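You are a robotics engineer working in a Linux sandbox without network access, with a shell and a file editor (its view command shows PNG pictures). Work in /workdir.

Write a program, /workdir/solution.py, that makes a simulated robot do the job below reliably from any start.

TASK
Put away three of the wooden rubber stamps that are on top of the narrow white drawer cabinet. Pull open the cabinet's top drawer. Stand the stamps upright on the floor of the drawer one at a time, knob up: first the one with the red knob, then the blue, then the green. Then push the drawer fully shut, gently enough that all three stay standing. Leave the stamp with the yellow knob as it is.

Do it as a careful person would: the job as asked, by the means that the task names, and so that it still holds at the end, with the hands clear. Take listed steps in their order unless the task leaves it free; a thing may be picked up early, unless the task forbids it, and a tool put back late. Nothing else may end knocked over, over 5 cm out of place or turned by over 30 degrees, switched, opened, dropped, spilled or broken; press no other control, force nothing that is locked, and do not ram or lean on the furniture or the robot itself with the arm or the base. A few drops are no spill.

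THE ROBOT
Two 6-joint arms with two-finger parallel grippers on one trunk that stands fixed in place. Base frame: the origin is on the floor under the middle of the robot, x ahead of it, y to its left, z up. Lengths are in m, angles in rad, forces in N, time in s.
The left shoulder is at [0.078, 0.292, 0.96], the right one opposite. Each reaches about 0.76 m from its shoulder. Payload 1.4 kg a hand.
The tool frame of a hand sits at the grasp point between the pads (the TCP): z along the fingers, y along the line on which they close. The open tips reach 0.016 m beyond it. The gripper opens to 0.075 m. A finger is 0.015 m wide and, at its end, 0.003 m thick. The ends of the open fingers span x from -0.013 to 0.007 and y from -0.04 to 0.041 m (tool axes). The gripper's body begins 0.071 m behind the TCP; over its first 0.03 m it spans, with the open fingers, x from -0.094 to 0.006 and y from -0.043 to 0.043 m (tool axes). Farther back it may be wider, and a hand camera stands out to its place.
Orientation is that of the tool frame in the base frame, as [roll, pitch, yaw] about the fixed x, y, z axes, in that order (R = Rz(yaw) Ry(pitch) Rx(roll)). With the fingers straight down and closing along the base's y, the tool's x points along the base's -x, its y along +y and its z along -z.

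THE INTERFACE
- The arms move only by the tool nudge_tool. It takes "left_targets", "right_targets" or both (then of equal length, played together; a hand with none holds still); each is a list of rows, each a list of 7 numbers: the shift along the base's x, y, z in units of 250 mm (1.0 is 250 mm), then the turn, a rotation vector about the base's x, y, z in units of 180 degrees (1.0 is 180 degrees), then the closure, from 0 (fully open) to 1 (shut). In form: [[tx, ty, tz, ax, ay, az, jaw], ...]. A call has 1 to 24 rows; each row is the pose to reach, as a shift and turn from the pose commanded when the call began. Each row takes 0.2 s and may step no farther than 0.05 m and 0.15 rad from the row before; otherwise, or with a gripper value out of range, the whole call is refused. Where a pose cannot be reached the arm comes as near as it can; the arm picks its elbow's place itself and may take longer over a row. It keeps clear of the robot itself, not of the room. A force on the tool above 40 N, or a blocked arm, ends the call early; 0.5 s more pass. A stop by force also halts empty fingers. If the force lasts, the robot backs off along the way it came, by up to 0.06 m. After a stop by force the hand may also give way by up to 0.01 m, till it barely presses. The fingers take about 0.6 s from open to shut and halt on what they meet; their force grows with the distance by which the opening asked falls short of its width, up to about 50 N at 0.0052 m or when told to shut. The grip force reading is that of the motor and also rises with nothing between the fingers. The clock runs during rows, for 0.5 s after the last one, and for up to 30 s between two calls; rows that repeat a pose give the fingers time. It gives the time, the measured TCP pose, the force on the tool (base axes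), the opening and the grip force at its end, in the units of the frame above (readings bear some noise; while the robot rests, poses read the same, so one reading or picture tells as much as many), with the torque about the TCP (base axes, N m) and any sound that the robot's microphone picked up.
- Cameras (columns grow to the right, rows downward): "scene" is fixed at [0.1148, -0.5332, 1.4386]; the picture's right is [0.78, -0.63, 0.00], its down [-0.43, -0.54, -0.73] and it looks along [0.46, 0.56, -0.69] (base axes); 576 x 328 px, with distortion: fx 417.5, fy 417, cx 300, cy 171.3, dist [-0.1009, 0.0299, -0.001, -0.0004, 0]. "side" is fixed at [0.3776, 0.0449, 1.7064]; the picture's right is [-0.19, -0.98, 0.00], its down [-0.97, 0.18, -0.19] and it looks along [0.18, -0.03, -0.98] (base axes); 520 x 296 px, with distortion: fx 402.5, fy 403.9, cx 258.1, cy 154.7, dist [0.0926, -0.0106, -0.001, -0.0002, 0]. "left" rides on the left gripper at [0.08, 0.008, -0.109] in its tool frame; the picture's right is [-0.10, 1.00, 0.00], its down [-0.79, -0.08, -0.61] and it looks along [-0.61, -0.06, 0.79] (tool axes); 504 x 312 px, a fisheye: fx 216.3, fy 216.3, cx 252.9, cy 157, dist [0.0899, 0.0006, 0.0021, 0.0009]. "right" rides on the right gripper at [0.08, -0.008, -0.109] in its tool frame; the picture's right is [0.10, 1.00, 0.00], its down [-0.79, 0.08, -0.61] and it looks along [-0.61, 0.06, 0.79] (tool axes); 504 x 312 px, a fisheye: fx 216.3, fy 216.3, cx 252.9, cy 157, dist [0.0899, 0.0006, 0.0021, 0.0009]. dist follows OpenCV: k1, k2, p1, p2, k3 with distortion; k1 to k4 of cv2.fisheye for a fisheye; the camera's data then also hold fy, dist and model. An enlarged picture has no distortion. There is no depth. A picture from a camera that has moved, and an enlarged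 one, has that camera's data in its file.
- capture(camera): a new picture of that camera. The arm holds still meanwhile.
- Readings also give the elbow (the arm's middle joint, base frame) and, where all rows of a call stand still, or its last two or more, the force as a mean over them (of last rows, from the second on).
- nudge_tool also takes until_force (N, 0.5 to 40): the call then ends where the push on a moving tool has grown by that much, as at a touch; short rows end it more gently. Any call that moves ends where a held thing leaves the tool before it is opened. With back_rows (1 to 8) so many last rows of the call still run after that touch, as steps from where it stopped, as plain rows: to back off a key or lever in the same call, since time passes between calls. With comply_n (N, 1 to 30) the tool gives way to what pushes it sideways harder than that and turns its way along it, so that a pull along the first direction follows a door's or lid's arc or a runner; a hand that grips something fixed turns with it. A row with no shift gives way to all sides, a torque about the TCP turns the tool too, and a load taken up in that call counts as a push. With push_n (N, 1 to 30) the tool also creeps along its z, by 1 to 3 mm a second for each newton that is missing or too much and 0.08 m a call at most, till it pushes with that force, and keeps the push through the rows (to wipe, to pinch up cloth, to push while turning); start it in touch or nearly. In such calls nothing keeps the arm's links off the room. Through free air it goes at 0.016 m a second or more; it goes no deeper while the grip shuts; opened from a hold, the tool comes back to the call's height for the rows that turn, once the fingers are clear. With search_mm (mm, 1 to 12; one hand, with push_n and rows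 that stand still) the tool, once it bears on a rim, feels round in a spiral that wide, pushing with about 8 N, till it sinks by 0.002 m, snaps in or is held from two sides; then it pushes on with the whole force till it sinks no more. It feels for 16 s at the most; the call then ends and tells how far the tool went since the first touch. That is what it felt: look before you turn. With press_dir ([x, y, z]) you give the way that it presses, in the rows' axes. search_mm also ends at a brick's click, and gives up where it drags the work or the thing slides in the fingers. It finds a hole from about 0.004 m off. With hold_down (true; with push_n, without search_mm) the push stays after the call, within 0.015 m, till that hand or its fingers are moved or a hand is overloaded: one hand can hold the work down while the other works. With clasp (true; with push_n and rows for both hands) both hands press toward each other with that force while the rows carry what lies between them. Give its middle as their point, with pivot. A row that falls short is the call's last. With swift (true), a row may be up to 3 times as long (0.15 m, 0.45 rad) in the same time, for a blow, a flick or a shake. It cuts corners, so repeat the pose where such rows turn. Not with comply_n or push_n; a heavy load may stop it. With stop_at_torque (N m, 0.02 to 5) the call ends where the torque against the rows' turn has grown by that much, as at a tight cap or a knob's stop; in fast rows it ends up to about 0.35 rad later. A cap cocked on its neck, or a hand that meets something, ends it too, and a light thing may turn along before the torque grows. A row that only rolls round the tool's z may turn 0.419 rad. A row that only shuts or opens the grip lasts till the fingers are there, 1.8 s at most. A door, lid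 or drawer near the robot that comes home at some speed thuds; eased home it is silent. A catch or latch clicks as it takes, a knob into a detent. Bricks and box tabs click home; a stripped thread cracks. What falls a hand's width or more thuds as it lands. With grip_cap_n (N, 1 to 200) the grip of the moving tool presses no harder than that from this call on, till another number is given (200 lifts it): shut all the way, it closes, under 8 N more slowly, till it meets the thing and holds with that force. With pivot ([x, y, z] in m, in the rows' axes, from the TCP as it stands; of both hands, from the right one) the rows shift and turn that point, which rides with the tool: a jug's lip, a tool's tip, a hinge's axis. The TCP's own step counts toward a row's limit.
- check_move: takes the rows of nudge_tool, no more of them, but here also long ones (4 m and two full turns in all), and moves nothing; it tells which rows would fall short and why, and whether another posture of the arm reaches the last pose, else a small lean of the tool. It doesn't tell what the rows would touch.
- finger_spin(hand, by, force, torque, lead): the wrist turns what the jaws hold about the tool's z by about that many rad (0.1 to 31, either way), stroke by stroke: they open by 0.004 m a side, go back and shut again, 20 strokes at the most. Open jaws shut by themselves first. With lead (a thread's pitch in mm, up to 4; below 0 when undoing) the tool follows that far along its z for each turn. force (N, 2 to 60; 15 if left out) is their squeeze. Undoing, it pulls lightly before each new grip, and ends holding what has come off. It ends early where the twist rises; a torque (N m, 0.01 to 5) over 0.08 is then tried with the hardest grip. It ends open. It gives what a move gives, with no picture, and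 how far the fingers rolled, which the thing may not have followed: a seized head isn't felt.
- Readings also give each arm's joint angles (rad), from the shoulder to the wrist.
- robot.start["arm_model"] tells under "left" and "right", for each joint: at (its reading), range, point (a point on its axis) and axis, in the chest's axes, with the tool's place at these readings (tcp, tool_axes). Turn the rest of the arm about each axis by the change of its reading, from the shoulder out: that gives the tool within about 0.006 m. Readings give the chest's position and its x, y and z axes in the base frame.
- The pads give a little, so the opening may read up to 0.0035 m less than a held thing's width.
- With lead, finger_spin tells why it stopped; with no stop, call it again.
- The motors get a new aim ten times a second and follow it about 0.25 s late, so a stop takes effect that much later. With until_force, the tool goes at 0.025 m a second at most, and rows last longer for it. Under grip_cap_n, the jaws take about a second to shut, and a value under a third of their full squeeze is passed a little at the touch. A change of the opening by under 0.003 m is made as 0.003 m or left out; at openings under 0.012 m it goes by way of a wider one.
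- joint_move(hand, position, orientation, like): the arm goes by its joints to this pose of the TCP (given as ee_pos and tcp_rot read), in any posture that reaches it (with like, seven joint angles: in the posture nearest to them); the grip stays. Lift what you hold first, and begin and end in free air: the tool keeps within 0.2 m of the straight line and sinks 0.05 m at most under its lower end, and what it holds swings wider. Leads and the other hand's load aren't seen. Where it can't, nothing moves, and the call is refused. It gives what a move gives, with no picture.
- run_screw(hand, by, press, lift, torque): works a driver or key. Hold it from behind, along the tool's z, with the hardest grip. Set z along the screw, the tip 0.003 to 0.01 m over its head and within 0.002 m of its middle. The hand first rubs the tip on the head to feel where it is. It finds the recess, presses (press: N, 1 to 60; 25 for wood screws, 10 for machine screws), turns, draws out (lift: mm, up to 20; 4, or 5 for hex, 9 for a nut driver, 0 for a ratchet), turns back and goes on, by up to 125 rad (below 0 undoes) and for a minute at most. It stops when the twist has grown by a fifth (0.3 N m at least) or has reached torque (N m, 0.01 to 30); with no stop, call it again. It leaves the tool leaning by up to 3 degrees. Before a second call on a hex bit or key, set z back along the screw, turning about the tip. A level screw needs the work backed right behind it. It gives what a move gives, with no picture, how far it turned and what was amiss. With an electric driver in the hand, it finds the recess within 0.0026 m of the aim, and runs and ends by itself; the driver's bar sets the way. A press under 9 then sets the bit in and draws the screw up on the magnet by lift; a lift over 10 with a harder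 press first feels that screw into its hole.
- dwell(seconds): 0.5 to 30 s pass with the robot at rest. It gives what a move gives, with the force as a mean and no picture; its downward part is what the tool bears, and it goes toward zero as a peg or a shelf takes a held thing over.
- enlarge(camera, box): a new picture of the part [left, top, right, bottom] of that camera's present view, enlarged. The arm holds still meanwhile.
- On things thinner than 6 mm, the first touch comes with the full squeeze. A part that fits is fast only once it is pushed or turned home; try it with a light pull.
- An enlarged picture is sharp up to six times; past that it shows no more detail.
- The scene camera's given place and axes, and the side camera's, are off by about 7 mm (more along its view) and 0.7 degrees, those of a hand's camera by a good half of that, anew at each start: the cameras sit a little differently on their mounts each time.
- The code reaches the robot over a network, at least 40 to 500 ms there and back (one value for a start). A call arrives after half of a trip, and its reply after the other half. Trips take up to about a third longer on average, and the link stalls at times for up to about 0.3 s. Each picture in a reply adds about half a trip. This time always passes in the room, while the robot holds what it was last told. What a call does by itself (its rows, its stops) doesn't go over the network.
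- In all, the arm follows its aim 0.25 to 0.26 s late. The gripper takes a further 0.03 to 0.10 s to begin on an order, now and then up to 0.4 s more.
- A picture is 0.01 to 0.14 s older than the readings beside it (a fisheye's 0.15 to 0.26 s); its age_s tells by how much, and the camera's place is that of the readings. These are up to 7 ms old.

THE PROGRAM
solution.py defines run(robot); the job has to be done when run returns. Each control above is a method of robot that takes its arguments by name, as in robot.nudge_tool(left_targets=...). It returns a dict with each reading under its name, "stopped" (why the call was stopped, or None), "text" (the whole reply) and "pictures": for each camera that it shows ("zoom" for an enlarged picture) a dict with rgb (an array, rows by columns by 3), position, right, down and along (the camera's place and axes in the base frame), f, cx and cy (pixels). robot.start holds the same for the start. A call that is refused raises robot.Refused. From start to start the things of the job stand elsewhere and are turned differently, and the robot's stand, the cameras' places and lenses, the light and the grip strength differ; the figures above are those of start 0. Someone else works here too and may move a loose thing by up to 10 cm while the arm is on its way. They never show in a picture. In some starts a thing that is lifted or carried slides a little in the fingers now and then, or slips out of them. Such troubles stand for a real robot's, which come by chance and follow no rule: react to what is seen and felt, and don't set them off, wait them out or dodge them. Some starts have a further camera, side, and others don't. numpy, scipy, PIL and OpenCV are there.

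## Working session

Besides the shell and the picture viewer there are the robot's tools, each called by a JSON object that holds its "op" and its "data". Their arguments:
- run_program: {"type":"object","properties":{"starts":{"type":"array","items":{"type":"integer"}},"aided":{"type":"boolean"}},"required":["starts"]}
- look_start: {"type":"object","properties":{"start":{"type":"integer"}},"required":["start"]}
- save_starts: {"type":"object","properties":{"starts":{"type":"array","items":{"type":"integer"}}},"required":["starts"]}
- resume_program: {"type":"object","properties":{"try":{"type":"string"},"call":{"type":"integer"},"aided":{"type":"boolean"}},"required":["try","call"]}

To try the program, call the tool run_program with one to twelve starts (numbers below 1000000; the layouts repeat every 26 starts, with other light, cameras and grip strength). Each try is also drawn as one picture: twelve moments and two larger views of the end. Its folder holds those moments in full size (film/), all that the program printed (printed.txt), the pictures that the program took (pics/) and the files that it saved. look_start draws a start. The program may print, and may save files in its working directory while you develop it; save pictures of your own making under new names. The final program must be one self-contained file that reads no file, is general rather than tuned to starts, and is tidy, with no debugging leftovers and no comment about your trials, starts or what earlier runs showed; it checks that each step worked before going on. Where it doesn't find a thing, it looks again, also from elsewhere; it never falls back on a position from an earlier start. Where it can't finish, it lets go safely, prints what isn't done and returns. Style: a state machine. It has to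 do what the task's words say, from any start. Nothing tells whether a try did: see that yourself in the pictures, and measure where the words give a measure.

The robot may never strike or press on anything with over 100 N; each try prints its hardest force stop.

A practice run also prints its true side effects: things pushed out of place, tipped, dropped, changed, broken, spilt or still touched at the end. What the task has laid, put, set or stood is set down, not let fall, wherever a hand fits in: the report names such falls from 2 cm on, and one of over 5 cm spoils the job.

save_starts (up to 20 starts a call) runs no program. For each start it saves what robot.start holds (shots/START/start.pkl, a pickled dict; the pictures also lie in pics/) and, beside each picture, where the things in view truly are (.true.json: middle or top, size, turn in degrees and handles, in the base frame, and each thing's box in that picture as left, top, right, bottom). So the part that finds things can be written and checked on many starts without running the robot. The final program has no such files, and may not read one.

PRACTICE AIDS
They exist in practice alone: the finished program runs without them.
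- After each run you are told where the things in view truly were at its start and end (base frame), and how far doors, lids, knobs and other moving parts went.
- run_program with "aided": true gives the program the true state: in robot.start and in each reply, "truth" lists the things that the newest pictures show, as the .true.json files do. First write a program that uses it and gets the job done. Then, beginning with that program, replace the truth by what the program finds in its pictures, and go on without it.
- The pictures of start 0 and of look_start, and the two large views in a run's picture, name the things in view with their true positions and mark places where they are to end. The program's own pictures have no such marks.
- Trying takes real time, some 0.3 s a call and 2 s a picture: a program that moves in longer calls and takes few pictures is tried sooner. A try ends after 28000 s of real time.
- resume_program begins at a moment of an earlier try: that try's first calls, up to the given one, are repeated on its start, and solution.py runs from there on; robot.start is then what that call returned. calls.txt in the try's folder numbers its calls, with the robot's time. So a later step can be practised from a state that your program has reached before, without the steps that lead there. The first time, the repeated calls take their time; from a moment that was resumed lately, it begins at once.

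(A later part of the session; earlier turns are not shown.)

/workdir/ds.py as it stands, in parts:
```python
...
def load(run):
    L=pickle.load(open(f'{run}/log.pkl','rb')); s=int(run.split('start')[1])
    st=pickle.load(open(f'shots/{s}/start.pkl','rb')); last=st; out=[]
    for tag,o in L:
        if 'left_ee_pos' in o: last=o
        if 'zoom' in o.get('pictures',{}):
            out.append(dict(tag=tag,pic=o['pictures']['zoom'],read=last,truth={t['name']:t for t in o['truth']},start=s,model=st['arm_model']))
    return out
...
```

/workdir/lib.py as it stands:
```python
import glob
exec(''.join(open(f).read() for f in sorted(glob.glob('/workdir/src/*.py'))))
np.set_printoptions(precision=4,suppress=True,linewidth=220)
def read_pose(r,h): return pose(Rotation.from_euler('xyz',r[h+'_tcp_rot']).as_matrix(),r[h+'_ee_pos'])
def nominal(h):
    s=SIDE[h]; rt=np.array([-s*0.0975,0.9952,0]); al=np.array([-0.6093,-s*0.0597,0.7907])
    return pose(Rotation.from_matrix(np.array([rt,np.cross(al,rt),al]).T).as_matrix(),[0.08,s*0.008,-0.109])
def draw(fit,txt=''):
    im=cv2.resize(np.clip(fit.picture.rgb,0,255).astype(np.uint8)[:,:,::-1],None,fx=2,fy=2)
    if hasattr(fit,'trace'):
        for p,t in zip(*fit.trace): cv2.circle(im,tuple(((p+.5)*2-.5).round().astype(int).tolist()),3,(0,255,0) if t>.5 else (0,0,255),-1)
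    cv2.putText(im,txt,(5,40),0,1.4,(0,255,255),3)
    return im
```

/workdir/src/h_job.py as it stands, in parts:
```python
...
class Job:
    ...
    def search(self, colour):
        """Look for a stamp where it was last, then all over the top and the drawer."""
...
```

{"op": "run_program", "data": {"starts": [19,21,20,22,23,24,25,27]}}

```text
start 19: the program ran to its end; ended at 191 s after 116 calls; force stops 0; side effects: none; picture: runs/015_start19/film.png
truly, at the start (base frame, m): top drawer middle [0.715, 0.03, 0.537], slid to 0.0 (shut 0.0, open 0.315); thanks stamp middle [0.64, 0.069, 0.648], turned -156.0 degrees; for you stamp middle [0.66, 0.004, 0.648], turned -30.0 degrees; hello stamp middle [0.669, -0.086, 0.648], turned 74.0 degrees; green-backed scouring sponge middle [0.53, 0.275, 0.756]; wooden gift tag middle [0.41, 0.405, 0.741], turned -85.0 degrees; paint brush middle [0.58, 0.346, 0.745], turned 3.0 degrees; wooden plaque middle [0.54, 0.435, 0.743], turned -86.0 degrees; wooden gift tag middle [0.415, 0.5, 0.741], turned -96.0 degrees; paint pot lid middle [0.67, 0.285, 0.776], turned -90.0 degrees; paint pot middle [0.67, 0.285, 0.76], turned -90.0 degrees
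truly, at the end (base frame, m): top drawer middle [0.715, 0.03, 0.537], slid to 0.0 (shut 0.0, open 0.315); thanks stamp middle [0.814, 0.092, 0.543], turned -118.0 degrees; for you stamp middle [0.782, 0.029, 0.543], turned -30.0 degrees; hello stamp middle [0.818, -0.029, 0.543], turned 44.0 degrees; wooden gift tag middle [0.41, 0.405, 0.741], turned -85.0 degrees; wooden gift tag middle [0.415, 0.5, 0.741], turned -96.0 degrees; green-backed scouring sponge middle [0.53, 0.275, 0.756]; wooden plaque middle [0.54, 0.435, 0.743], turned -86.0 degrees; paint brush middle [0.58, 0.346, 0.745], turned 3.0 degrees; paper folding stick middle [0.435, 0.625, 0.743], turned -4.0 degrees; eraser middle [0.55, 0.56, 0.745], turned -22.0 degrees; paint pot lid middle [0.67, 0.285, 0.776], turned -90.0 degrees; paint pot middle [0.67, 0.285, 0.76], turned -90.0 degrees; glue stick cap middle [0.555, 0.635, 0.816], turned -90.0 degrees; glue stick middle [0.555, 0.635, 0.778], turned -90.0 degrees
truly, parts that move: top drawer slides from 0 (shut) to 315 (open) mm: 0 at the start, 0 to 264.7 on the way, 0 at the end; second drawer slides from 0 (shut) to 315 (open) mm: 0 at the start, 0 to 0 on the way, 0 at the end; third drawer slides from 0 (shut) to 315 (open) mm: 0 at the start, 0 to 0 on the way, 0 at the end; fourth drawer slides from 0 (shut) to 315 (open) mm: 0 at the start, 0 to 0 on the way, 0 at the end; gold ink pad lid turns from 0 (shut) to 120 (open) degrees: -0 at the start, -0 to -0 on the way, -0 at the end
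The red, blue and green stamps stand in the top drawer, and it is shut.

start 21: the program ran to its end; ended at 219 s after 117 calls; force stops 0; side effects: none; picture: runs/015_start21/film.png
truly, at the start (base frame, m): top drawer middle [0.765, 0.03, 0.537], slid to 0.0 (shut 0.0, open 0.315); thanks stamp middle [0.684, 0.102, 0.648], turned -144.0 degrees; for you stamp middle [0.706, 0.043, 0.648], turned -146.0 degrees; hello stamp middle [0.67, -0.05, 0.648], turned -112.0 degrees; green-backed scouring sponge middle [0.58, 0.275, 0.756]; wooden gift tag middle [0.46, 0.405, 0.741], turned -85.0 degrees; paint brush middle [0.63, 0.346, 0.745], turned 3.0 degrees; paint pot lid middle [0.72, 0.285, 0.776], turned -90.0 degrees; wooden plaque middle [0.59, 0.435, 0.743], turned -86.0 degrees; wooden gift tag middle [0.465, 0.5, 0.741], turned -96.0 degrees; paint pot middle [0.72, 0.285, 0.76], turned -90.0 degrees
truly, at the end (base frame, m): top drawer middle [0.764, 0.03, 0.537], slid to 0.0003 (shut 0.0, open 0.315); thanks stamp middle [0.846, 0.088, 0.543], turned -107.0 degrees; for you stamp middle [0.857, 0.028, 0.543], turned -123.0 degrees; hello stamp middle [0.847, -0.027, 0.543], turned -142.0 degrees; wooden gift tag middle [0.46, 0.405, 0.741], turned -85.0 degrees; wooden gift tag middle [0.465, 0.5, 0.741], turned -96.0 degrees; green-backed scouring sponge middle [0.58, 0.275, 0.756]; wooden plaque middle [0.59, 0.435, 0.743], turned -86.0 degrees; paint brush middle [0.63, 0.346, 0.745], turned 3.0 degrees; paper folding stick middle [0.485, 0.625, 0.743], turned -4.0 degrees; eraser middle [0.6, 0.56, 0.745], turned -22.0 degrees; paint pot lid middle [0.72, 0.285, 0.776], turned -90.0 degrees; glue stick cap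 middle [0.605, 0.635, 0.816], turned -90.0 degrees; paint pot middle [0.72, 0.285, 0.76], turned -90.0 degrees; glue stick middle [0.605, 0.635, 0.778], turned -90.0 degrees
truly, parts that move: top drawer slides from 0 (shut) to 315 (open) mm: 0 at the start, 0 to 260.2 on the way, 0.3 at the end; second drawer slides from 0 (shut) to 315 (open) mm: 0 at the start, 0 to 0 on the way, 0 at the end; third drawer slides from 0 (shut) to 315 (open) mm: 0 at the start, 0 to 0 on the way, 0 at the end; fourth drawer slides from 0 (shut) to 315 (open) mm: 0 at the start, 0 to 0 on the way, 0 at the end; gold ink pad lid turns from 0 (shut) to 120 (open) degrees: -0 at the start, -0 to -0 on the way, -0 at the end; fifth drawer slides from 0 (shut) to 315 (open) mm: 0 at the start, 0 to 0 on the way, 0 at the end
The red, blue and green stamps stand in the top drawer, and it is shut.

start 20: the program ran to its end; ended at 207 s after 119 calls; force stops 0; side effects: none; picture: runs/015_start20/film.png
truly, at the start (base frame, m): top drawer middle [0.715, 0.03, 0.537], slid to 0.0 (shut 0.0, open 0.315); thanks stamp middle [0.621, 0.1, 0.648], turned 112.0 degrees; for you stamp middle [0.639, 0.024, 0.648], turned 173.0 degrees; hello stamp middle [0.665, -0.061, 0.648], turned -116.0 degrees; green-backed scouring sponge middle [0.53, 0.275, 0.756]; wooden gift tag middle [0.41, 0.405, 0.741], turned -85.0 degrees; paint brush middle [0.58, 0.346, 0.745], turned 3.0 degrees; wooden plaque middle [0.54, 0.435, 0.743], turned -86.0 degrees; wooden gift tag middle [0.415, 0.5, 0.741], turned -96.0 degrees; paint pot lid middle [0.67, 0.285, 0.776], turned -90.0 degrees; paint pot middle [0.67, 0.285, 0.76], turned -90.0 degrees
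truly, at the end (base frame, m): top drawer middle [0.714, 0.03, 0.537], slid to 0.0007 (shut 0.0, open 0.315); thanks stamp middle [0.814, 0.092, 0.543], turned 152.0 degrees; for you stamp middle [0.798, 0.031, 0.543], turned -163.0 degrees; hello stamp middle [0.78, -0.032, 0.543], turned -169.0 degrees; wooden gift tag middle [0.41, 0.405, 0.741], turned -85.0 degrees; wooden gift tag middle [0.415, 0.5, 0.741], turned -96.0 degrees; green-backed scouring sponge middle [0.53, 0.275, 0.756]; wooden plaque middle [0.54, 0.435, 0.743], turned -86.0 degrees; paint brush middle [0.58, 0.346, 0.745], turned 3.0 degrees; paper folding stick middle [0.435, 0.625, 0.743], turned -4.0 degrees; eraser middle [0.55, 0.56, 0.745], turned -22.0 degrees; paint pot lid middle [0.67, 0.285, 0.776], turned -90.0 degrees; paint pot middle [0.67, 0.285, 0.76], turned -90.0 degrees; glue stick cap middle [0.555, 0.635, 0.816], turned -90.0 degrees; glue stick middle [0.555, 0.635, 0.778], turned -90.0 degrees
truly, parts that move: top drawer slides from 0 (shut) to 315 (open) mm: 0 at the start, 0 to 261.3 on the way, 0.7 at the end; second drawer slides from 0 (shut) to 315 (open) mm: 0 at the start, 0 to 0 on the way, 0 at the end; third drawer slides from 0 (shut) to 315 (open) mm: 0 at the start, 0 to 0 on the way, 0 at the end; fourth drawer slides from 0 (shut) to 315 (open) mm: 0 at the start, 0 to 0 on the way, 0 at the end; gold ink pad lid turns from 0 (shut) to 120 (open) degrees: -0 at the start, -0 to -0 on the way, -0 at the end; fifth drawer slides from 0 (shut) to 315 (open) mm: 0 at the start, 0 to 0 on the way, 0 at the end
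The red, blue and green stamps stand in the top drawer, and it is shut.

start 22: the program ran to its end; ended at 209 s after 114 calls; force stops 0; side effects: none; picture: runs/015_start22/film.png
truly, at the start (base frame, m): top drawer middle [0.665, 0.03, 0.537], slid to 0.0 (shut 0.0, open 0.315); thanks stamp middle [0.628, 0.098, 0.648], turned -111.0 degrees; for you stamp middle [0.583, -0.001, 0.648], turned 96.0 degrees; hello stamp middle [0.58, -0.083, 0.648], turned -160.0 degrees; green-backed scouring sponge middle [0.48, 0.275, 0.756]; wooden gift tag middle [0.36, 0.405, 0.741], turned -85.0 degrees; paint brush middle [0.53, 0.346, 0.745], turned 3.0 degrees; paint pot lid middle [0.62, 0.285, 0.776], turned -90.0 degrees; wooden plaque middle [0.49, 0.435, 0.743], turned -86.0 degrees; paint pot middle [0.62, 0.285, 0.76], turned -90.0 degrees; wooden gift tag middle [0.365, 0.5, 0.741], turned -96.0 degrees; rinsing jar middle [0.72, 0.285, 0.782], turned -90.0 degrees; eraser middle [0.5, 0.56, 0.745], turned -22.0 degrees
truly, at the end (base frame, m): top drawer middle [0.665, 0.03, 0.537], slid to 0.0 (shut 0.0, open 0.315); thanks stamp middle [0.734, 0.084, 0.543], turned -72.0 degrees; for you stamp middle [0.697, 0.028, 0.543], turned 88.0 degrees; hello stamp middle [0.728, -0.032, 0.543], turned -177.0 degrees; wooden gift tag middle [0.36, 0.405, 0.741], turned -85.0 degrees; green-backed scouring sponge middle [0.48, 0.275, 0.756]; wooden gift tag middle [0.365, 0.5, 0.741], turned -96.0 degrees; wooden plaque middle [0.49, 0.435, 0.743], turned -86.0 degrees; paint brush middle [0.53, 0.346, 0.745], turned 3.0 degrees; paint pot lid middle [0.62, 0.285, 0.776], turned -90.0 degrees; paint pot middle [0.62, 0.285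, 0.76], turned -90.0 degrees; eraser middle [0.5, 0.56, 0.745], turned -22.0 degrees; paper folding stick middle [0.385, 0.625, 0.743], turned -4.0 degrees; glue stick cap middle [0.505, 0.635, 0.816], turned -90.0 degrees; glue stick middle [0.505, 0.635, 0.778], turned -90.0 degrees; gold ink pad lid middle [0.69, 0.417, 0.755], turned to -0.0 degrees (shut 0.0, open 120.0)
truly, parts that move: top drawer slides from 0 (shut) to 315 (open) mm: 0 at the start, 0 to 228.4 on the way, 0 at the end; gold ink pad lid turns from 0 (shut) to 120 (open) degrees: -0 at the start, -0 to -0 on the way, -0 at the end; second drawer slides from 0 (shut) to 315 (open) mm: 0 at the start, 0 to 0 on the way, 0 at the end; third drawer slides from 0 (shut) to 315 (open) mm: 0 at the start, 0 to 0 on the way, 0 at the end; fourth drawer slides from 0 (shut) to 315 (open) mm: 0 at the start, 0 to 0 on the way, 0 at the end; fifth drawer slides from 0 (shut) to 315 (open) mm: 0 at the start, 0 to 0 on the way, 0 at the end
The red, blue and green stamps stand in the top drawer, and it is shut.

start 23: the program ran to its end; ended at 227 s after 116 calls; force stops 0; side effects: none; picture: runs/015_start23/film.png
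truly, at the start (base frame, m): top drawer middle [0.715, 0.08, 0.537], slid to 0.0 (shut 0.0, open 0.315); thanks stamp middle [0.69, 0.139, 0.648], turned 19.0 degrees; for you stamp middle [0.634, 0.065, 0.648], turned 79.0 degrees; hello stamp middle [0.655, -0.025, 0.648], turned -134.0 degrees; green-backed scouring sponge middle [0.53, 0.325, 0.756]; wooden gift tag middle [0.41, 0.455, 0.741], turned -85.0 degrees; paint brush middle [0.58, 0.396, 0.745], turned 3.0 degrees; paint pot lid middle [0.67, 0.335, 0.776], turned -90.0 degrees; paint pot middle [0.67, 0.335, 0.76], turned -90.0 degrees; wooden plaque middle [0.54, 0.485, 0.743], turned -86.0 degrees; wooden gift tag middle [0.415, 0.55, 0.741], turned -96.0 degrees
truly, at the end (base frame, m): top drawer middle [0.715, 0.08, 0.537], slid to 0.0 (shut 0.0, open 0.315); thanks stamp middle [0.809, 0.14, 0.543], turned 57.0 degrees; for you stamp middle [0.79, 0.08, 0.543], turned 87.0 degrees; hello stamp middle [0.772, 0.019, 0.543], turned -134.0 degrees; wooden gift tag middle [0.41, 0.455, 0.741], turned -85.0 degrees; green-backed scouring sponge middle [0.53, 0.325, 0.756]; wooden gift tag middle [0.415, 0.55, 0.741], turned -96.0 degrees; wooden plaque middle [0.54, 0.485, 0.743], turned -86.0 degrees; paint brush middle [0.58, 0.396, 0.745], turned 3.0 degrees; paint pot lid middle [0.67, 0.335, 0.776], turned -90.0 degrees; paint pot middle [0.67, 0.335, 0.76], turned -90.0 degrees; eraser middle [0.55, 0.61, 0.745], turned -22.0 degrees; paper folding stick middle [0.435, 0.675, 0.743], turned -4.0 degrees; glue stick cap middle [0.555, 0.685, 0.816], turned -90.0 degrees
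truly, parts that move: top drawer slides from 0 (shut) to 315 (open) mm: 0 at the start, 0 to 254.1 on the way, 0 at the end; second drawer slides from 0 (shut) to 315 (open) mm: 0 at the start, 0 to 0 on the way, 0 at the end; third drawer slides from 0 (shut) to 315 (open) mm: 0 at the start, 0 to 0 on the way, 0 at the end; fourth drawer slides from 0 (shut) to 315 (open) mm: 0 at the start, 0 to 0 on the way, 0 at the end; gold ink pad lid turns from 0 (shut) to 120 (open) degrees: -0 at the start, -0 to -0 on the way, -0 at the end; fifth drawer slides from 0 (shut) to 315 (open) mm: 0 at the start, 0 to 0 on the way, 0 at the end
The red, blue and green stamps stand in the top drawer, and it is shut.

start 24: the program ran to its end; ended at 205 s after 118 calls; force stops 0; side effects: none; picture: runs/015_start24/film.png
truly, at the start (base frame, m): top drawer middle [0.665, 0.03, 0.537], slid to 0.0 (shut 0.0, open 0.315); thanks stamp middle [0.573, 0.127, 0.648], turned -132.0 degrees; for you stamp middle [0.613, 0.043, 0.648], turned -37.0 degrees; hello stamp middle [0.624, -0.09, 0.648], turned -98.0 degrees; green-backed scouring sponge middle [0.48, 0.275, 0.756]; wooden gift tag middle [0.36, 0.405, 0.741], turned -85.0 degrees; paint brush middle [0.53, 0.346, 0.745], turned 3.0 degrees; paint pot lid middle [0.62, 0.285, 0.776], turned -90.0 degrees; paint pot middle [0.62, 0.285, 0.76], turned -90.0 degrees; wooden plaque middle [0.49, 0.435, 0.743], turned -86.0 degrees; wooden gift tag middle [0.365, 0.5, 0.741], turned -96.0 degrees; rinsing jar middle [0.72, 0.285, 0.782], turned -90.0 degrees; gold ink pad lid middle [0.69, 0.417, 0.755], turned to -0.0 degrees (shut 0.0, open 120.0); gold ink pad middle [0.694, 0.417, 0.746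], turned -90.0 degrees; eraser middle [0.5, 0.56, 0.745], turned -22.0 degrees; congrats stamp middle [0.688, 0.03, 0.648], turned -90.0 degrees
truly, at the end (base frame, m): top drawer middle [0.664, 0.03, 0.537], slid to 0.0003 (shut 0.0, open 0.315); thanks stamp middle [0.718, 0.091, 0.543], turned -140.0 degrees; for you stamp middle [0.655, 0.027, 0.543], turned -22.0 degrees; hello stamp middle [0.719, -0.03, 0.543], turned -151.0 degrees; wooden gift tag middle [0.36, 0.405, 0.741], turned -85.0 degrees; green-backed scouring sponge middle [0.48, 0.275, 0.756]; wooden gift tag middle [0.365, 0.5, 0.741], turned -96.0 degrees; wooden plaque middle [0.49, 0.435, 0.743], turned -86.0 degrees; paint brush middle [0.53, 0.346, 0.745], turned 3.0 degrees; paint pot lid middle [0.62, 0.285, 0.776], turned -90.0 degrees; eraser middle [0.5, 0.56, 0.745], turned -22.0 degrees; paint pot middle [0.62, 0.285, 0.76], turned -90.0 degrees; paper folding stick middle [0.385, 0.625, 0.743], turned -4.0 degrees; glue stick cap middle [0.505, 0.635, 0.816], turned -90.0 degrees; glue stick middle [0.505, 0.635, 0.778], turned -90.0 degrees; gold ink pad lid middle [0.69, 0.417, 0.755], turned to -0.0 degrees (shut 0.0, open 120.0)
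truly, parts that move: top drawer slides from 0 (shut) to 315 (open) mm: 0 at the start, 0 to 218.1 on the way, 0.3 at the end; gold ink pad lid turns from 0 (shut) to 120 (open) degrees: -0 at the start, -0 to -0 on the way, -0 at the end; second drawer slides from 0 (shut) to 315 (open) mm: 0 at the start, 0 to 0 on the way, 0 at the end; third drawer slides from 0 (shut) to 315 (open) mm: 0 at the start, 0 to 0 on the way, 0 at the end; fourth drawer slides from 0 (shut) to 315 (open) mm: 0 at the start, 0 to 0 on the way, 0 at the end
The red, blue and green stamps stand in the top drawer, and it is shut.

start 25: the program ran to its end; ended at 198 s after 125 calls; force stops 0; side effects: none; picture: runs/015_start25/film.png
truly, at the start (base frame, m): top drawer middle [0.715, 0.03, 0.537], slid to 0.0 (shut 0.0, open 0.315); thanks stamp middle [0.629, 0.113, 0.648], turned 55.0 degrees; for you stamp middle [0.686, 0.08, 0.648], turned -80.0 degrees; hello stamp middle [0.69, -0.055, 0.648], turned -42.0 degrees; green-backed scouring sponge middle [0.53, 0.275, 0.756]; wooden gift tag middle [0.41, 0.405, 0.741], turned -85.0 degrees; paint brush middle [0.58, 0.346, 0.745], turned 3.0 degrees; wooden plaque middle [0.54, 0.435, 0.743], turned -86.0 degrees; wooden gift tag middle [0.415, 0.5, 0.741], turned -96.0 degrees; paint pot lid middle [0.67, 0.285, 0.776], turned -90.0 degrees; paint pot middle [0.67, 0.285, 0.76], turned -90.0 degrees; eraser middle [0.55, 0.56, 0.745], turned -22.0 degrees; rinsing jar middle [0.77, 0.285, 0.782], turned -90.0 degrees; paper folding stick middle [0.435, 0.625, 0.743], turned -4.0 degrees; gold ink pad lid middle [0.74, 0.417, 0.755], turned to -0.0 degrees (shut 0.0, open 120.0); gold ink pad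 middle [0.744, 0.417, 0.746], turned -90.0 degrees
truly, at the end (base frame, m): top drawer middle [0.715, 0.03, 0.537], slid to 0.0 (shut 0.0, open 0.315); thanks stamp middle [0.826, 0.09, 0.543], turned 93.0 degrees; for you stamp middle [0.789, 0.026, 0.543], turned -88.0 degrees; hello stamp middle [0.823, -0.027, 0.543], turned -64.0 degrees; wooden gift tag middle [0.41, 0.405, 0.741], turned -85.0 degrees; wooden gift tag middle [0.415, 0.5, 0.741], turned -96.0 degrees; green-backed scouring sponge middle [0.53, 0.275, 0.756]; wooden plaque middle [0.54, 0.435, 0.743], turned -86.0 degrees; paint brush middle [0.58, 0.346, 0.745], turned 3.0 degrees; paper folding stick middle [0.435, 0.625, 0.743], turned -4.0 degrees; eraser middle [0.55, 0.56, 0.745], turned -22.0 degrees; paint pot lid middle [0.67, 0.285, 0.776], turned -90.0 degrees; paint pot middle [0.67, 0.285, 0.76], turned -90.0 degrees; glue stick cap middle [0.555, 0.635, 0.816], turned -90.0 degrees; glue stick middle [0.555, 0.635, 0.778], turned -90.0 degrees
truly, parts that move: top drawer slides from 0 (shut) to 315 (open) mm: 0 at the start, 0 to 269.5 on the way, 0 at the end; gold ink pad lid turns from 0 (shut) to 120 (open) degrees: -0 at the start, -0 to -0 on the way, -0 at the end; second drawer slides from 0 (shut) to 315 (open) mm: 0 at the start, 0 to 0 on the way, 0 at the end; third drawer slides from 0 (shut) to 315 (open) mm: 0 at the start, 0 to 0 on the way, 0 at the end; fourth drawer slides from 0 (shut) to 315 (open) mm: 0 at the start, 0 to 0 on the way, 0 at the end
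The red, blue and green stamps stand in the top drawer, and it is shut.

start 27: the program ran to its end; ended at 183 s after 114 calls; force stops 0; side effects: none; picture: runs/015_start27/film.png
truly, at the start (base frame, m): top drawer middle [0.665, 0.08, 0.537], slid to 0.0 (shut 0.0, open 0.315); thanks stamp middle [0.584, 0.161, 0.648], turned 114.0 degrees; for you stamp middle [0.603, 0.081, 0.648], turned 163.0 degrees; hello stamp middle [0.618, -0.013, 0.648], turned -8.0 degrees; green-backed scouring sponge middle [0.48, 0.325, 0.756]; wooden gift tag middle [0.36, 0.455, 0.741], turned -85.0 degrees; paint pot lid middle [0.62, 0.335, 0.776], turned -90.0 degrees; paint brush middle [0.53, 0.396, 0.745], turned 3.0 degrees; paint pot middle [0.62, 0.335, 0.76], turned -90.0 degrees; wooden plaque middle [0.49, 0.485, 0.743], turned -86.0 degrees; wooden gift tag middle [0.365, 0.55, 0.741], turned -96.0 degrees; rinsing jar middle [0.72, 0.335, 0.782], turned -90.0 degrees
truly, at the end (base frame, m): top drawer middle [0.664, 0.08, 0.537], slid to 0.0003 (shut 0.0, open 0.315); thanks stamp middle [0.725, 0.139, 0.543], turned 150.0 degrees; for you stamp middle [0.695, 0.076, 0.543], turned 133.0 degrees; hello stamp middle [0.726, 0.018, 0.543], turned -8.0 degrees; wooden gift tag middle [0.36, 0.455, 0.741], turned -85.0 degrees; green-backed scouring sponge middle [0.48, 0.325, 0.756]; paint brush middle [0.53, 0.396, 0.745], turned 3.0 degrees; wooden gift tag middle [0.365, 0.55, 0.741], turned -96.0 degrees; wooden plaque middle [0.49, 0.485, 0.743], turned -86.0 degrees; paint pot lid middle [0.62, 0.335, 0.776], turned -90.0 degrees; paint pot middle [0.62, 0.335, 0.76], turned -90.0 degrees; eraser middle [0.5, 0.61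, 0.745], turned -22.0 degrees; paper folding stick middle [0.385, 0.675, 0.743], turned -4.0 degrees; glue stick cap middle [0.505, 0.685, 0.816], turned -90.0 degrees; rinsing jar middle [0.72, 0.335, 0.782], turned -90.0 degrees; glue stick middle [0.505, 0.685, 0.778], turned -90.0 degrees
truly, parts that move: top drawer slides from 0 (shut) to 315 (open) mm: 0 at the start, 0 to 225.6 on the way, 0.3 at the end; second drawer slides from 0 (shut) to 315 (open) mm: 0 at the start, 0 to 0 on the way, 0 at the end; third drawer slides from 0 (shut) to 315 (open) mm: 0 at the start, 0 to 0 on the way, 0 at the end; fourth drawer slides from 0 (shut) to 315 (open) mm: 0 at the start, 0 to 0 on the way, 0 at the end; gold ink pad lid turns from 0 (shut) to 120 (open) degrees: -0 at the start, -0 to -0 on the way, -0 at the end; fifth drawer slides from 0 (shut) to 315 (open) mm: 0 at the start, 0 to 0 on the way, 0 at the end
The red, blue and green stamps stand in the top drawer, and it is shut.
```

```bash
cd /workdir; export OMP_NUM_THREADS=1; cat t9.py; cat > sm.py <<'E'
import sys,glob,re,collections
import numpy as np
for r in sorted(glob.glob('runs/'+sys.argv[1]+'*')):
    L=open(r+'/log.txt').read().split('\n'); st=None; cnt=collections.Counter(); F={}; C={}; notes=[]; first={}; ws=[]
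    for l in L:
        if l.startswith('=='): st=l.split()[1]; col=l.split()[2]; cnt[st]+=1
        m=re.search(r'F\[([^\]]*)\]',l)
        if m: F[st]=max(F.get(st,0),np.linalg.norm([float(x) for x in m[1].split()]))
        m=re.search(r' c(-?\d+) ',l)
        if m and st not in('push_drawer','pull_drawer','release_handle'): C[st]=min(C.get(st,99),int(m[1]))
        if 'STOP' in l or 'out of reach' in l or 'thud' in l or 'Trace' in l or 'ok=False' in l or 'near None' in l: notes.append(st+':'+re.sub(r'd\[.*?\] ','',l.strip())[:170])
        for c,p in re.findall(r'(\w):\[([^\]]*)\] ax',l):
            p=np.array([float(x) for x in p.split()])
            if c in first and (p[2]>0)==(first[c][2]>0) and np.linalg.norm(p-first[c])>12: notes.append(f'{st}: moved {c} {first[c]} -> {p}')
            first[c]=p
    base=dict(find_cabinet=1,find_stamps=1,take_handle=2,pull_drawer=1,release_handle=2,gauge_drawer=2,locate=6,approach=3,grasp=3,carry=3,set_down=3,back_off=3,check_stamps=1,push_drawer=1,finish=1)
    print(r[5:],{k:v for k,v in cnt.items() if base.get(k)!=v},'F',{k:round(v) for k,v in F.items() if v>20},'C',{k:v for k,v in C.items() if v<8})
    for n in notes[:8]: print('     ',n)
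E
python3 sm.py 015; grep -A12 "== pull_drawer" runs/015_start19/log.txt | cut -c1-120;  grep -A12 "== push_drawer" runs/015_start19/log.txt runs/015_start20/log.txt -h | cut -c1-130
```

```text
from show import *
import re
for f in sorted(glob.glob('runs/'+sys.argv[1]+'*/log.txt')):
    run=f.split('/')[1]; ps=pics(run); first={}; out=[]; state=None
    for l in open(f):
        if l.startswith('=='): state,colour=l.split()[1:3]
        if l.startswith('   seen'):
            for c,v in re.findall(r'(\w):\[([^\]]*)\]',l):
                v=np.array(v.split(),float)
                if v[2]>0 and np.linalg.norm(v-first.setdefault(c,v))>6: out.append(f'MOVED {c} {v-first[c]}'); first[c]=v
        if ' LOOK ' in l:
            n=int(l.split()[0]); p=ps[n]
            if state=='approach': before=p
            if state=='set_down':
                pa=Paints(picture(p),p['mount']); ax=UP@before['pose'][:3,:3]
                s=knob_near(pa.blobs(colour),Stamp(GRIP_POINT,ax),0.005,0.2)
                out.append(colour[0]+(' None' if s is None else f"{(s.head*1000).round().astype(int)} tilt{np.degrees(np.arctan2(-s.axis[0],-s.axis[2])-np.arctan2(-ax[0],-ax[2])):.0f},{np.degrees(s.axis[1]-ax[1]):.0f} m{s.match:.2f}"))
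    print(run,*out)
015_start19 {} F {'pull_drawer': 32} C {}
015_start20 {} F {'pull_drawer': 22} C {}
015_start21 {} F {'pull_drawer': 26} C {}
015_start22 {} F {} C {'take_handle': 7}
015_start23 {} F {} C {}
015_start24 {} F {} C {}
015_start25 {'locate': 7, 'approach': 4} F {} C {'take_handle': 3, 'set_down': 3, 'back_off': 2}
      locate: moved g [ 93.4 -85.7  45.6] -> [ 129.7 -119.8   10.4]
      approach: moved g [ 129.7 -119.8   10.4] -> [ 93.  -85.2  45.4]
015_start27 {} F {'pull_drawer': 24} C {'take_handle': 5}
== pull_drawer red right 
   17 t29.4 r n5 d[-11.0 0.1 -2.0] at[-41.5 5.6 -67.6] F[11  7 -5] w0.0115 c26  
   18 t31.0 r n5 d[-11.0 0.1 -2.0] at[-43.9 5.8 -67.8] F[14  9 -9] w0.0115 c26  
   19 t32.6 r n5 d[-11.0 0.1 -2.0] at[-46.3 6.5 -67.2] F[ 23  14 -17] w0.0115 c26  
   20 t34.2 r n5 d[-11.0 0.1 -2.0] at[-65.0 6.1 -67.9] F[5 2 0] w0.0115 c43  
   21 t35.8 r n5 d[-11.0 0.1 -2.0] at[-74.5 6.5 -68.1] F[5 3 0] w0.0115 c33  
   22 t37.2 r n4 d[22.4 5.7 14.7] at[-73.1 4.9 -68.1] F[2 1 0] w0.0115 c22  
   23 t41.0 r n16 d[-210.6 -1.9 3.4] at[-275.5 7.7 -65.7] F[ 4  2 -8] w0.0127 c33 {'grip_cap_n': 14} 
   24 t42.6 r n5 d[-33.1 -6.5 -1.3] at[-308.1 7.7 -65.3] F[ 3  4 -9] w0.0127 c14  
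== release_handle red right 
   25 t43.6 r n2 d[8.4 10.5 -1.2] at[-307.6 7.4 -65.8] F[-2 -2  2] w0.0127 c15  
   26 t44.8 r n2 d[0.0 0.0 0.0] at[-308.3 6.7 -65.8] F[0 0 0] w0.0357 c11  
   27 t46.8 r n7 d[-7.3 -0.8 72.3] at[-316.2 5.7 1.3] F[ 2  1 -3] w0.0357 c12  
== push_drawer None right 
   106 t174.8 r n24 d[235.4 -5.2 -2.1] at[-78.5 -0.3 -69.3] F[-7 -4  8] w0.0124 c0  
   107 t176.2 r n4 d[8.0 -0.1 0.0] at[-69.9 -0.2 -69.1] F[-6 -3  6] w0.0118 c0 {'grip_cap_n': 50} 
   108 t177.5 r n4 d[8.0 -0.1 0.0] at[-63.1 -0.4 -69.2] F[-10  -5  10] w0.0118 c0 {'grip_cap_n': 50} 
   109 t178.9 r n4 d[8.0 -0.1 0.0] at[-49.3 0.4 -68.6] F[2 0 0] w0.0118 c1 {'grip_cap_n': 50} 
   110 t179.9 r n2 d[4.0 -0.0 0.0] at[-42.4 1.1 -68.6] F[-1  0  0] w0.0118 c6 {'grip_cap_n': 50}  heard: click
== release_handle None right 
   111 t180.9 r n2 d[7.0 4.3 6.0] at[-41.6 1.8 -68.4] F[3 2 0] w0.0118 c7  
   112 t182.2 r n2 d[0.0 0.0 0.0] at[-41.8 1.8 -68.5] F[ 2  2 -1] w0.0357 c0  
   113 t184.2 r n7 d[-14.7 1.5 70.4] at[-57.7 0.5 -7.2] F[ 4  2 -4] w0.0357 c17  
== gauge_drawer None right 
   114 LOOK r ok=True sup0.73 n323 ch[1.7 -0.7 -0.3 -7.2] [ 0.1  0.  -0.1] slide-0.002
== finish None right 
--
== push_drawer None right 
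   108 t188.5 r n23 d[226.3 -1.4 -0.6] at[-79.8 0.2 -70.4] F[-7 -3  7] w0.0122 c0  
   109 t190.0 r n4 d[8.0 0.0 0.0] at[-71.9 0.4 -70.5] F[-7 -4  6] w0.0117 c0 {'grip_cap_n': 50} 
   110 t191.5 r n4 d[8.0 0.0 0.0] at[-62.7 0.4 -70.6] F[-8 -4  7] w0.0117 c0 {'grip_cap_n': 50} 
   111 t192.9 r n4 d[8.0 0.0 0.0] at[-53.4 0.4 -70.4] F[-5 -1  3] w0.0117 c0 {'grip_cap_n': 50} 
   112 t194.5 r n4 d[8.0 0.0 0.0] at[-42.3 0.5 -70.6] F[-2  0 -1] w0.0117 c0 {'grip_cap_n': 50} 
   113 t195.6 r n2 d[4.0 0.0 0.0] at[-37.5 0.5 -70.8] F[-5 -4  4] w0.0117 c0 {'grip_cap_n': 50}  heard: click
== release_handle None right 
   114 t196.7 r n2 d[2.0 3.0 3.3] at[-37.5 1.0 -70.5] F[-2 -2  1] w0.0117 c0  
   115 t197.9 r n2 d[0.0 0.0 0.0] at[-37.3 0.9 -70.4] F[-3 -2  0] w0.0356 c0  
   116 t200.0 r n7 d[-12.8 2.1 71.8] at[-50.6 0.2 -4.7] F[ 5  3 -3] w0.0356 c19  
== gauge_drawer None right 
   117 LOOK r ok=True sup0.69 n319 ch[0.7 0.7 -1.1 -6.0] [ 0.1 -0.3 -0. ] slide-0.001
```

```bash
cd /workdir; export OMP_NUM_THREADS=1; sed -n '/== locate green/,/== check_stamps/p' runs/015_start25/log.txt | cut -c1-210 | head -60; grep -n " c[0-4] " runs/015_start25/log.txt runs/015_start27/log.txt | cut -c1-150 | head; cat t8.py
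```

```text
== locate green left 
   80 t123.8 l n7 d[3.8 61.4 215.2] at[-138.9 57.3 261.3] F[-5  2 -2] w0.0748 c138  
      miss [1.1 -2.7 1.3] [-0.4  0.1  0.3]
   81 t126.1 l n9 d[-124.9 253.2 62.0] at[-264.4 304.2 335.9] F[ 1  0 -3] w0.0748   
   82 t129.3 r n13 d[271.1 254.3 -197.3] at[1.6 -108.6 140.8] F[-10  -5   3] w0.0357 c125  
      miss [-2.0 -3.9 0.3] [-0.1 -0.1 -0.1]
   83 t131.3 r n2 d[0.0 0.0 0.0] at[2.5 -109.3 141.0] F[0 0 1] w0.0748 c125  
   84 LOOK r ok=True sup0.87 n247 ch[-0.4 -0.0 -0.5 0.0] [-0.1  0.1 -0.1] slide0.271
   seen g:[92.8 -84.8 45.7] ax[0. 0. 1.] m0.97 s2.3 y:[161.0 -0.1 45.3] ax[ 0. -0.  1.] m0.91 s3.3
== approach green right 
   85 t135.2 r n2 d[0.0 0.0 0.0] at[2.1 -109.1 140.6] F[-1  0  0] w0.0462 c125  
   86 t136.8 r n5 d[49.6 13.6 -49.4] at[54.0 -93.5 86.3] F[-8 -4  7] w0.0462 c73  
      miss [2.4 2.3 -0.9] [-0.3 -0.   0.3]
   87 LOOK r ok=True sup0.94 n136 ch[2.1 0.1 1.2 -0.2] [0.2 0.1 0.1] slide0.271
   seen g:[94.1 -84.8 45.5] ax[ 0. -0.  1.] m0.96 s2.8 y:[165.0 1.4 44.9] ax[ 0. -0.  1.] m0.89 s5.9
   near [92.9 -85.2 45.7] ax[0. 0. 1.] m0.96 s2.3 exp [92.8 -84.8 45.7]
   88 t138.4 r n3 d[17.6 1.7 -31.7] at[74.6 -88.1 59.5] F[-7 -3  4] w0.0462 c47  
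      miss [0.9 1.8 -1.3] [ 0.2 -0.5  0.1]
   89 t139.5 r n3 d[14.4 3.6 -21.0] at[89.2 -83.7 39.4] F[-12  -6   6] w0.0462 c27  
      miss [-0.3 1.9 -2.4] [-0.1 -0.2  0.6]
   90 LOOK r ok=True sup0.71 n143 ch[0.1 1.3 0.2 -0.0] [ 0.   0.1 -0. ] slide0.271
   near [93.0 -85.3 45.5] ax[-0.    0.01  1.  ] m0.91 s2.0 exp [92.8 -84.8 45.7]
== grasp green right 
   91 t140.6 r n1 d[5.3 -2.4 13.4] at[91.4 -85.5 41.4] F[ 4  2 -3] w0.0462 c29  
      miss [1.6 0.7 -0.3] [-0.  -0.2  0.2]
   92 t143.4 r n2 d[0.0 0.0 0.0] at[89.6 -86.8 38.7] F[-2  0  0] w0.0197 c26 {'grip_cap_n': 18} 
   93 t144.6 r n3 d[-2.6 -1.0 13.9] at[86.1 -88.4 47.6] F[ 6  2 -5] w0.0197 c35  
   94 t145.6 r n2 d[5.3 4.9 12.3] at[87.7 -86.8 52.4] F[ 0 -1 -2] w0.0197 c39  
      miss [-1.9 0.1 -3.4] [-0.3  0.7  0.1]
== carry green right 
   95 t148.1 r n9 d[-140.9 26.8 -6.3] at[-46.8 -61.0 57.9] F[ 6  3 -6] w0.0197 c57  
      miss [2.8 -1.5 5.6] [-0.3 -0.5 -0.1]
   96 t150.1 r n7 d[-3.0 2.7 -101.6] at[-49.7 -58.0 -32.0] F[-3 -3  4] w0.0197 c27  
      miss [-0.1 1.5 7.2] [-0.  -0.4 -0.1]
== set_down green right 
   97 LOOK r ok=True sup0.72 n141 ch[-0.2 -3.1 -0.4 -0.1] [ 0.2 -0.3  0.1] slide0.270
   98 t151.7 r n4 d[-2.2 2.6 -21.3] at[-49.4 -56.3 -51.9] F[-4 -4  6] w0.0197 c14  
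      miss [0.3 3.2 0.3] [ 0.3 -0.3  0.7]
   99 t153.5 r n6 d[-0.1 -5.6 -17.5] at[-49.6 -57.8 -67.9] F[-4 -3  5] w0.0197 c3  
      miss [0.0 1.7 0.3] [0.3 0.2 0.1]
== back_off green right 
   100 t155.5 r n2 d[0.0 0.0 0.0] at[-49.6 -57.3 -67.6] F[-1  0  0] w0.0377 c2  
   101 t156.9 r n4 d[4.4 3.4 46.1] at[-49.0 -57.7 -35.3] F[ 2  2 -5] w0.0377 c18  
      miss [0.5 -0.4 -2.7] [-0.2  0.  -0.4]
== locate green right 
   102 t158.1 r n3 d[-2.3 -1.8 85.0] at[-48.1 -57.1 52.2] F[ 4  3 -4] w0.0377 c53  
      miss [0.9 0.6 1.0] [-0.1  0.1 -0.1]
   103 t160.2 r n8 d[-73.2 -14.8 -12.9] at[-123.1 -73.2 47.8] F[-4 -2  0] w0.0377 c77  
      miss [-5.7 -2.8 -3.5] [-0.3  0.4  0.1]
   104 t161.4 r n2 d[0.0 0.0 0.0] at[-123.3 -73.3 47.8] F[-3 -1  2] w0.0745 c78  
   105 LOOK r ok=True sup0.95 n267 ch[0.2 1.1 -0.4 -0.0] [-0.1 -0.1  0.2] slide0.270
   seen b:[-75.8 -3.2 -58.3] ax[-0. -0.  1.] m0.87 s2.0 g:[-41.7 -56.3 -58.4] ax[-0.   -0.01  1.  ] m0.87 s2.1 r:[-39.6 61.1 -58.2] ax[-0.    0.01  1.  ] m0.94 s2.5
== check_stamps None right 
runs/015_start25/log.txt:184:   99 t153.5 r n6 d[-0.1 -5.6 -17.5] at[-49.6 -57.8 -67.9] F[-4 -3  5] w0.0197 c3  
runs/015_start25/log.txt:187:   100 t155.5 r n2 d[0.0 0.0 0.0] at[-49.6 -57.3 -67.6] F[-1  0  0] w0.0377 c2  
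runs/015_start25/log.txt:204:   109 t170.0 r n3 d[-0.8 2.3 -36.1] at[-318.0 2.3 -34.4] F[ 0 -2  4] w0.0357 c4  
runs/015_start25/log.txt:207:   111 t171.2 r n2 d[2.6 -3.7 -7.8] at[-316.2 0.8 -41.3] F[1 1 2] w0.0357 c3  
runs/015_start25/log.txt:213:   114 t181.0 r n24 d[238.7 -1.4 -2.5] at[-76.6 -0.2 -68.5] F[-5 -3  7] w0.0122 c0  
runs/015_start25/log.txt:214:   115 t182.4 r n4 d[8.0 0.1 0.0] at[-67.1 -0.2 -68.1] F[-6 -3  6] w0.0116 c0 {'grip_cap_n': 50} 
runs/015_start25/log.txt:215:   116 t183.8 r n4 d[8.0 0.1 0.0] at[-59.5 -0.4 -68.2] F[-7 -4  6] w0.0116 c0 {'grip_cap_n': 50} 
runs/015_start25/log.txt:216:   117 t185.1 r n4 d[8.0 0.1 0.0] at[-51.3 -0.4 -68.1] F[-5 -2  4] w0.0116 c0 {'grip_cap_n': 50} 
runs/015_start25/log.txt:221:   121 t189.6 r n2 d[0.0 0.0 0.0] at[-38.2 0.1 -67.6] F[-1  0  0] w0.0357 c0  
runs/015_start27/log.txt:192:   104 t166.2 r n20 d[197.1 -2.4 1.6] at[-78.8 0.2 -70.6] F[-6 -3  8] w0.0121 c0  
from show import *
def knobview(run,n,colour,slide=None):
    p=pics(run)[n]; P=picture(p); pa=Paints(P,p['pose']@p['mount']); bl=pa.blobs(colour)
    s=resting_stamp(bl,p['mean'][4])
    im=np.clip(255*(p['rgb'][:,:,::-1]/255)**0.7,0,255).astype(np.uint8); im=cv2.resize(im,None,fx=4,fy=4,interpolation=cv2.INTER_CUBIC)
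    for b,c in zip(bl,[(0,0,255),(0,255,255),(255,0,255)]*5):
        for q in b.rim: cv2.circle(im,tuple((q*4+2).tolist()),1,c,-1)
    if s is None: c=bl[0].rim.mean(0)
    else:
        c=pa.pixels(s.head)
        for prof in (STEM_RINGS,HEAD_RINGS): cv2.polylines(im,[cv2.convexHull((pa.pixels(rings(prof,s.head,s.axis))*4+2).astype(np.int32))],True,(255,255,255),1)
        print(run,n,colour,s, 'block',pa.block_seen(s.head,s.axis))
    x,y=(c*4).astype(int); im=cv2.copyMakeBorder(im,200,200,200,200,0)
    return im[y:y+400,x:x+400]
if __name__=='__main__':
    cv2.imwrite('v/s.png',tile([knobview(a.split(':')[0],int(a.split(':')[1]),a.split(':')[2]) for a in sys.argv[1:]],4,400))
```

```bash
cd /workdir; export OMP_NUM_THREADS=1; grep -n -B6 -A8 "g:\[129.7" runs/015_start25/log.txt | cut -c1-230; n=$(grep -B1 "g:\[129.7" runs/015_start25/log.txt | head -1 | awk '{print $1}'); python3 t8.py 015_start25:$n:green; cp v/s.png v/k.png; python3 show.py 015_start25:$n; python3 -c "
import cv2,numpy as np
a=cv2.imread('v/s.png');b=cv2.imread('v/k.png')[:,:400];a=cv2.resize(a,(600,600));b=cv2.resize(b,(600,600));cv2.imwrite('v/s.png',np.hstack([a,b]))"
```

```text
41-   29 t49.4 r n14 d[187.8 -59.9 261.9] at[-144.2 -58.0 258.3] F[-7 -4 -2] w0.0357 c168  
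42-      miss [-4.2 2.0 -1.7] [0.2 0.3 0.3]
43-   30 t51.9 r n10 d[-122.5 -301.0 80.6] at[-271.1 -357.4 335.7] F[ 5  1 -1] w0.0357   
44-   31 t54.7 l n11 d[228.3 -210.8 -186.7] at[-34.2 89.8 150.2] F[-11   4   1] w0.0751 c56  
45-      miss [-1.4 1.3 -0.4] [0.  0.1 0. ]
46-   32 LOOK l ok=True sup0.87 n302 ch[-8.4 12.2 -7.2 -0.1] [ 0.4  4.1 -0.2] slide0.271
47:   seen b:[90.3 48.7 45.4] ax[-0.  0.  1.] m0.93 s2.6 g:[129.7 -119.8 10.4] ax[ 0.73 -0.66  0.17] m0.84 s5.6 r:[32.1 82.7 45.5] ax[ 0.01 -0.    1.  ] m0.95 s2.0 y:[160.2 -0.6 45.3] ax[0. 0. 1.] m0.83 s3.3
48-== approach red left 
49-   33 t57.7 l n2 d[0.0 0.0 0.0] at[-40.6 101.2 143.7] F[ 1 -1  1] w0.0459 c57  
50-   34 t59.1 l n4 d[39.1 -9.8 -44.0] at[3.1 91.2 96.3] F[-1  0  4] w0.0459 c33  
51-      miss [1.0 0.4 -0.6] [0.  0.1 0.1]
52-   35 LOOK l ok=True sup0.79 n261 ch[0.1 -2.4 0.4 0.1] [-0.   0.4 -0.4] slide0.271
53-   seen b:[89.8 49.2 45.1] ax[-0.  0.  1.] m0.93 s3.3 g:[93.0 -85.2 45.4] ax[0. 0. 1.] m0.97 s4.2 r:[31.0 83.0 44.8] ax[-0.    0.01  1.  ] m0.95 s2.2 y:[160.6 -0.1 45.1] ax[0.01 0.01 1.  ] m0.85 s4.3
54-== locate red left 
55-   36 t61.7 l n3 d[-30.6 -6.1 63.7] at[-35.3 86.4 148.4] F[-6  2 -1] w0.0459 c72  
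015_start25 32 green Stamp(head=array([ 0.1297, -0.1198,  0.0104]), axis=array([ 0.7318, -0.6587,  0.175 ]), match=np.float64(0.8418604651162791), sigma=np.float64(0.005603649800585128)) block 1.0
```

View /workdir/v/s.png

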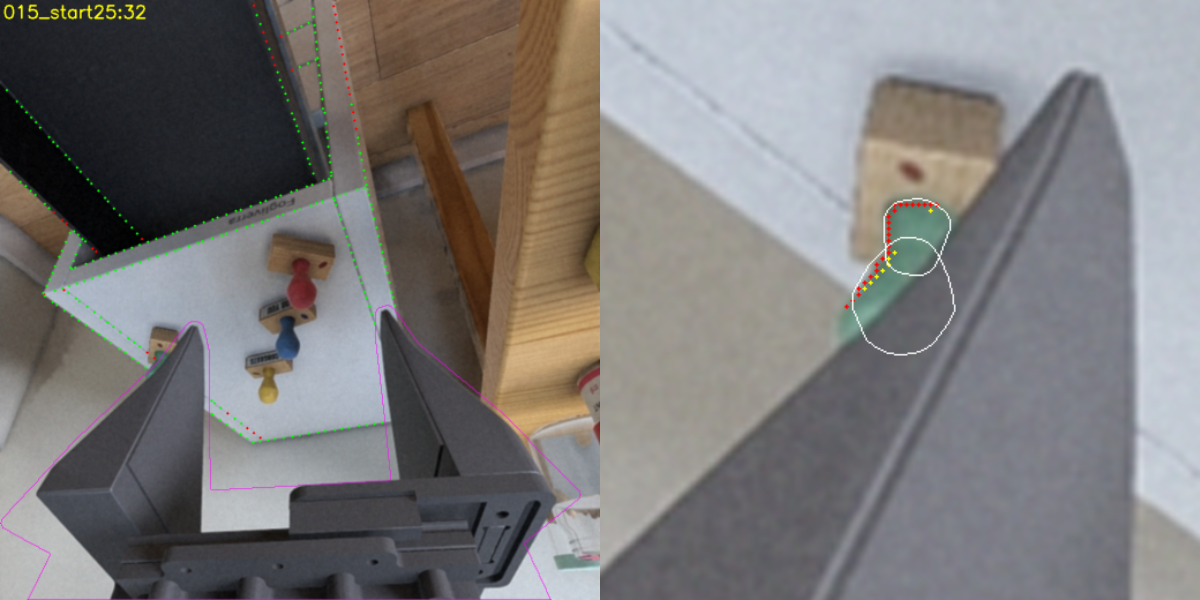

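```bash
cd /workdir; export OMP_NUM_THREADS=1; cat > t13.py <<'E'
import json,glob,re,sys
import numpy as np
N={'thanks':'r','for yo':'b','hello ':'g','congra':'y'}
for r in sorted(glob.glob('runs/01[0135]*')):
    s=int(r.split('start')[1]); th={}
    for f in glob.glob(f'shots/{s}/pics/*.true.json'):
        for t in json.load(open(f))['things']: th.setdefault(t['name'],t)
    d=np.array(th['top drawer']['centre'][:2])-[0.119,0]
    tr={N[n[:6]]:(np.array(t['centre'][:2])-d)*1000 for n,t in th.items() if n[:6] in N and 'stamp' in n}
    first={}
    for l in open(r+'/log.txt'):
        for c,p in re.findall(r'(\w):\[([^\]]*)\] ax',l): first.setdefault(c,np.array(p.split(),float))
    print(s,*[f'{c}{np.linalg.norm(first[c][:2]-tr[c]):.0f}' for c in sorted(tr) if c in first],end=' | ')
E
python3 t13.py; echo; python3 t9.py 015; ls runs/015_start25; cat runs/015_start25/calls.txt | head -5
```

```text
0 b1 g1 r2 | 11 b0 g0 r1 | 2 b1 g1 r1 y1 | 3 b0 g1 r1 | 4 b2 g3 r1 | 5 b1 g0 r1 | 7 b1 g1 r1 | 8 b1 g1 r1 | 10 b1 g1 r0 | 12 b0 g1 r1 | 13 b0 g1 r1 | 14 b1 g0 r1 | 15 b0 g1 r1 | 16 b0 g1 r1 | 17 b1 g2 r1 y0 | 2 b1 g1 r1 y1 | 6 b1 g1 r1 | 9 b0 g1 r1 | 0 b1 g1 r2 | 18 b0 g1 r1 | 19 b0 g1 r1 | 21 b1 g0 r1 | 19 b1 g1 r1 | 20 b1 g0 r1 | 21 b1 g1 r1 | 22 b1 g1 r0 | 23 b0 g1 r1 | 24 b1 g1 r1 y1 | 25 b0 g1 r1 | 27 b0 g1 r1 | 
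015_start19 r[-6  1  0] tilt-3,3 m0.93 b[-4 -1  2] tilt1,0 m0.80 g[-8  3 -1] tilt-2,11 m0.84
015_start20 r[-4  0  2] tilt-7,-1 m0.93 b[-2 -1  3] tilt4,-3 m0.93 g[-3  1  3] tilt-0,3 m0.88
015_start21 r[-6  1  0] tilt-3,4 m0.92 b[-6 -1  0] tilt-3,2 m0.89 g[-4  2  2] tilt7,5 m0.79
015_start22 r[-8  0 -2] tilt1,3 m0.85 b[-4 -2  2] tilt-10,-2 m0.88 g[-4 -3  1] tilt-11,4 m0.85
015_start23 r[-2  0  3] tilt2,1 m0.94 b[-5 -3  1] tilt-11,-5 m0.78 g None
015_start24 r[-5  2  1] tilt3,4 m0.89 b[-5 -1  1] tilt4,-2 m0.79 g[-2  1  3] tilt-9,2 m0.95
015_start25 MOVED g [ 36.3 -34.1 -35.2] MOVED g [-36.7  34.6  35. ] r[-4 -1  2] tilt-3,1 m0.93 b None g None
015_start27 r[-4  0  2] tilt-8,2 m0.93 b[-1 -2  4] tilt-9,-1 m0.92 g[-3 -4  2] tilt10,-9 m0.80
calls.txt
film
film.png
log.pkl
log.txt
pics
printed.txt
solution.py
1 0.1 s enlarge
2 0.2 s enlarge
3 1.7 s nudge_tool
4 3.1 s nudge_tool
5 3.1 s enlarge
```

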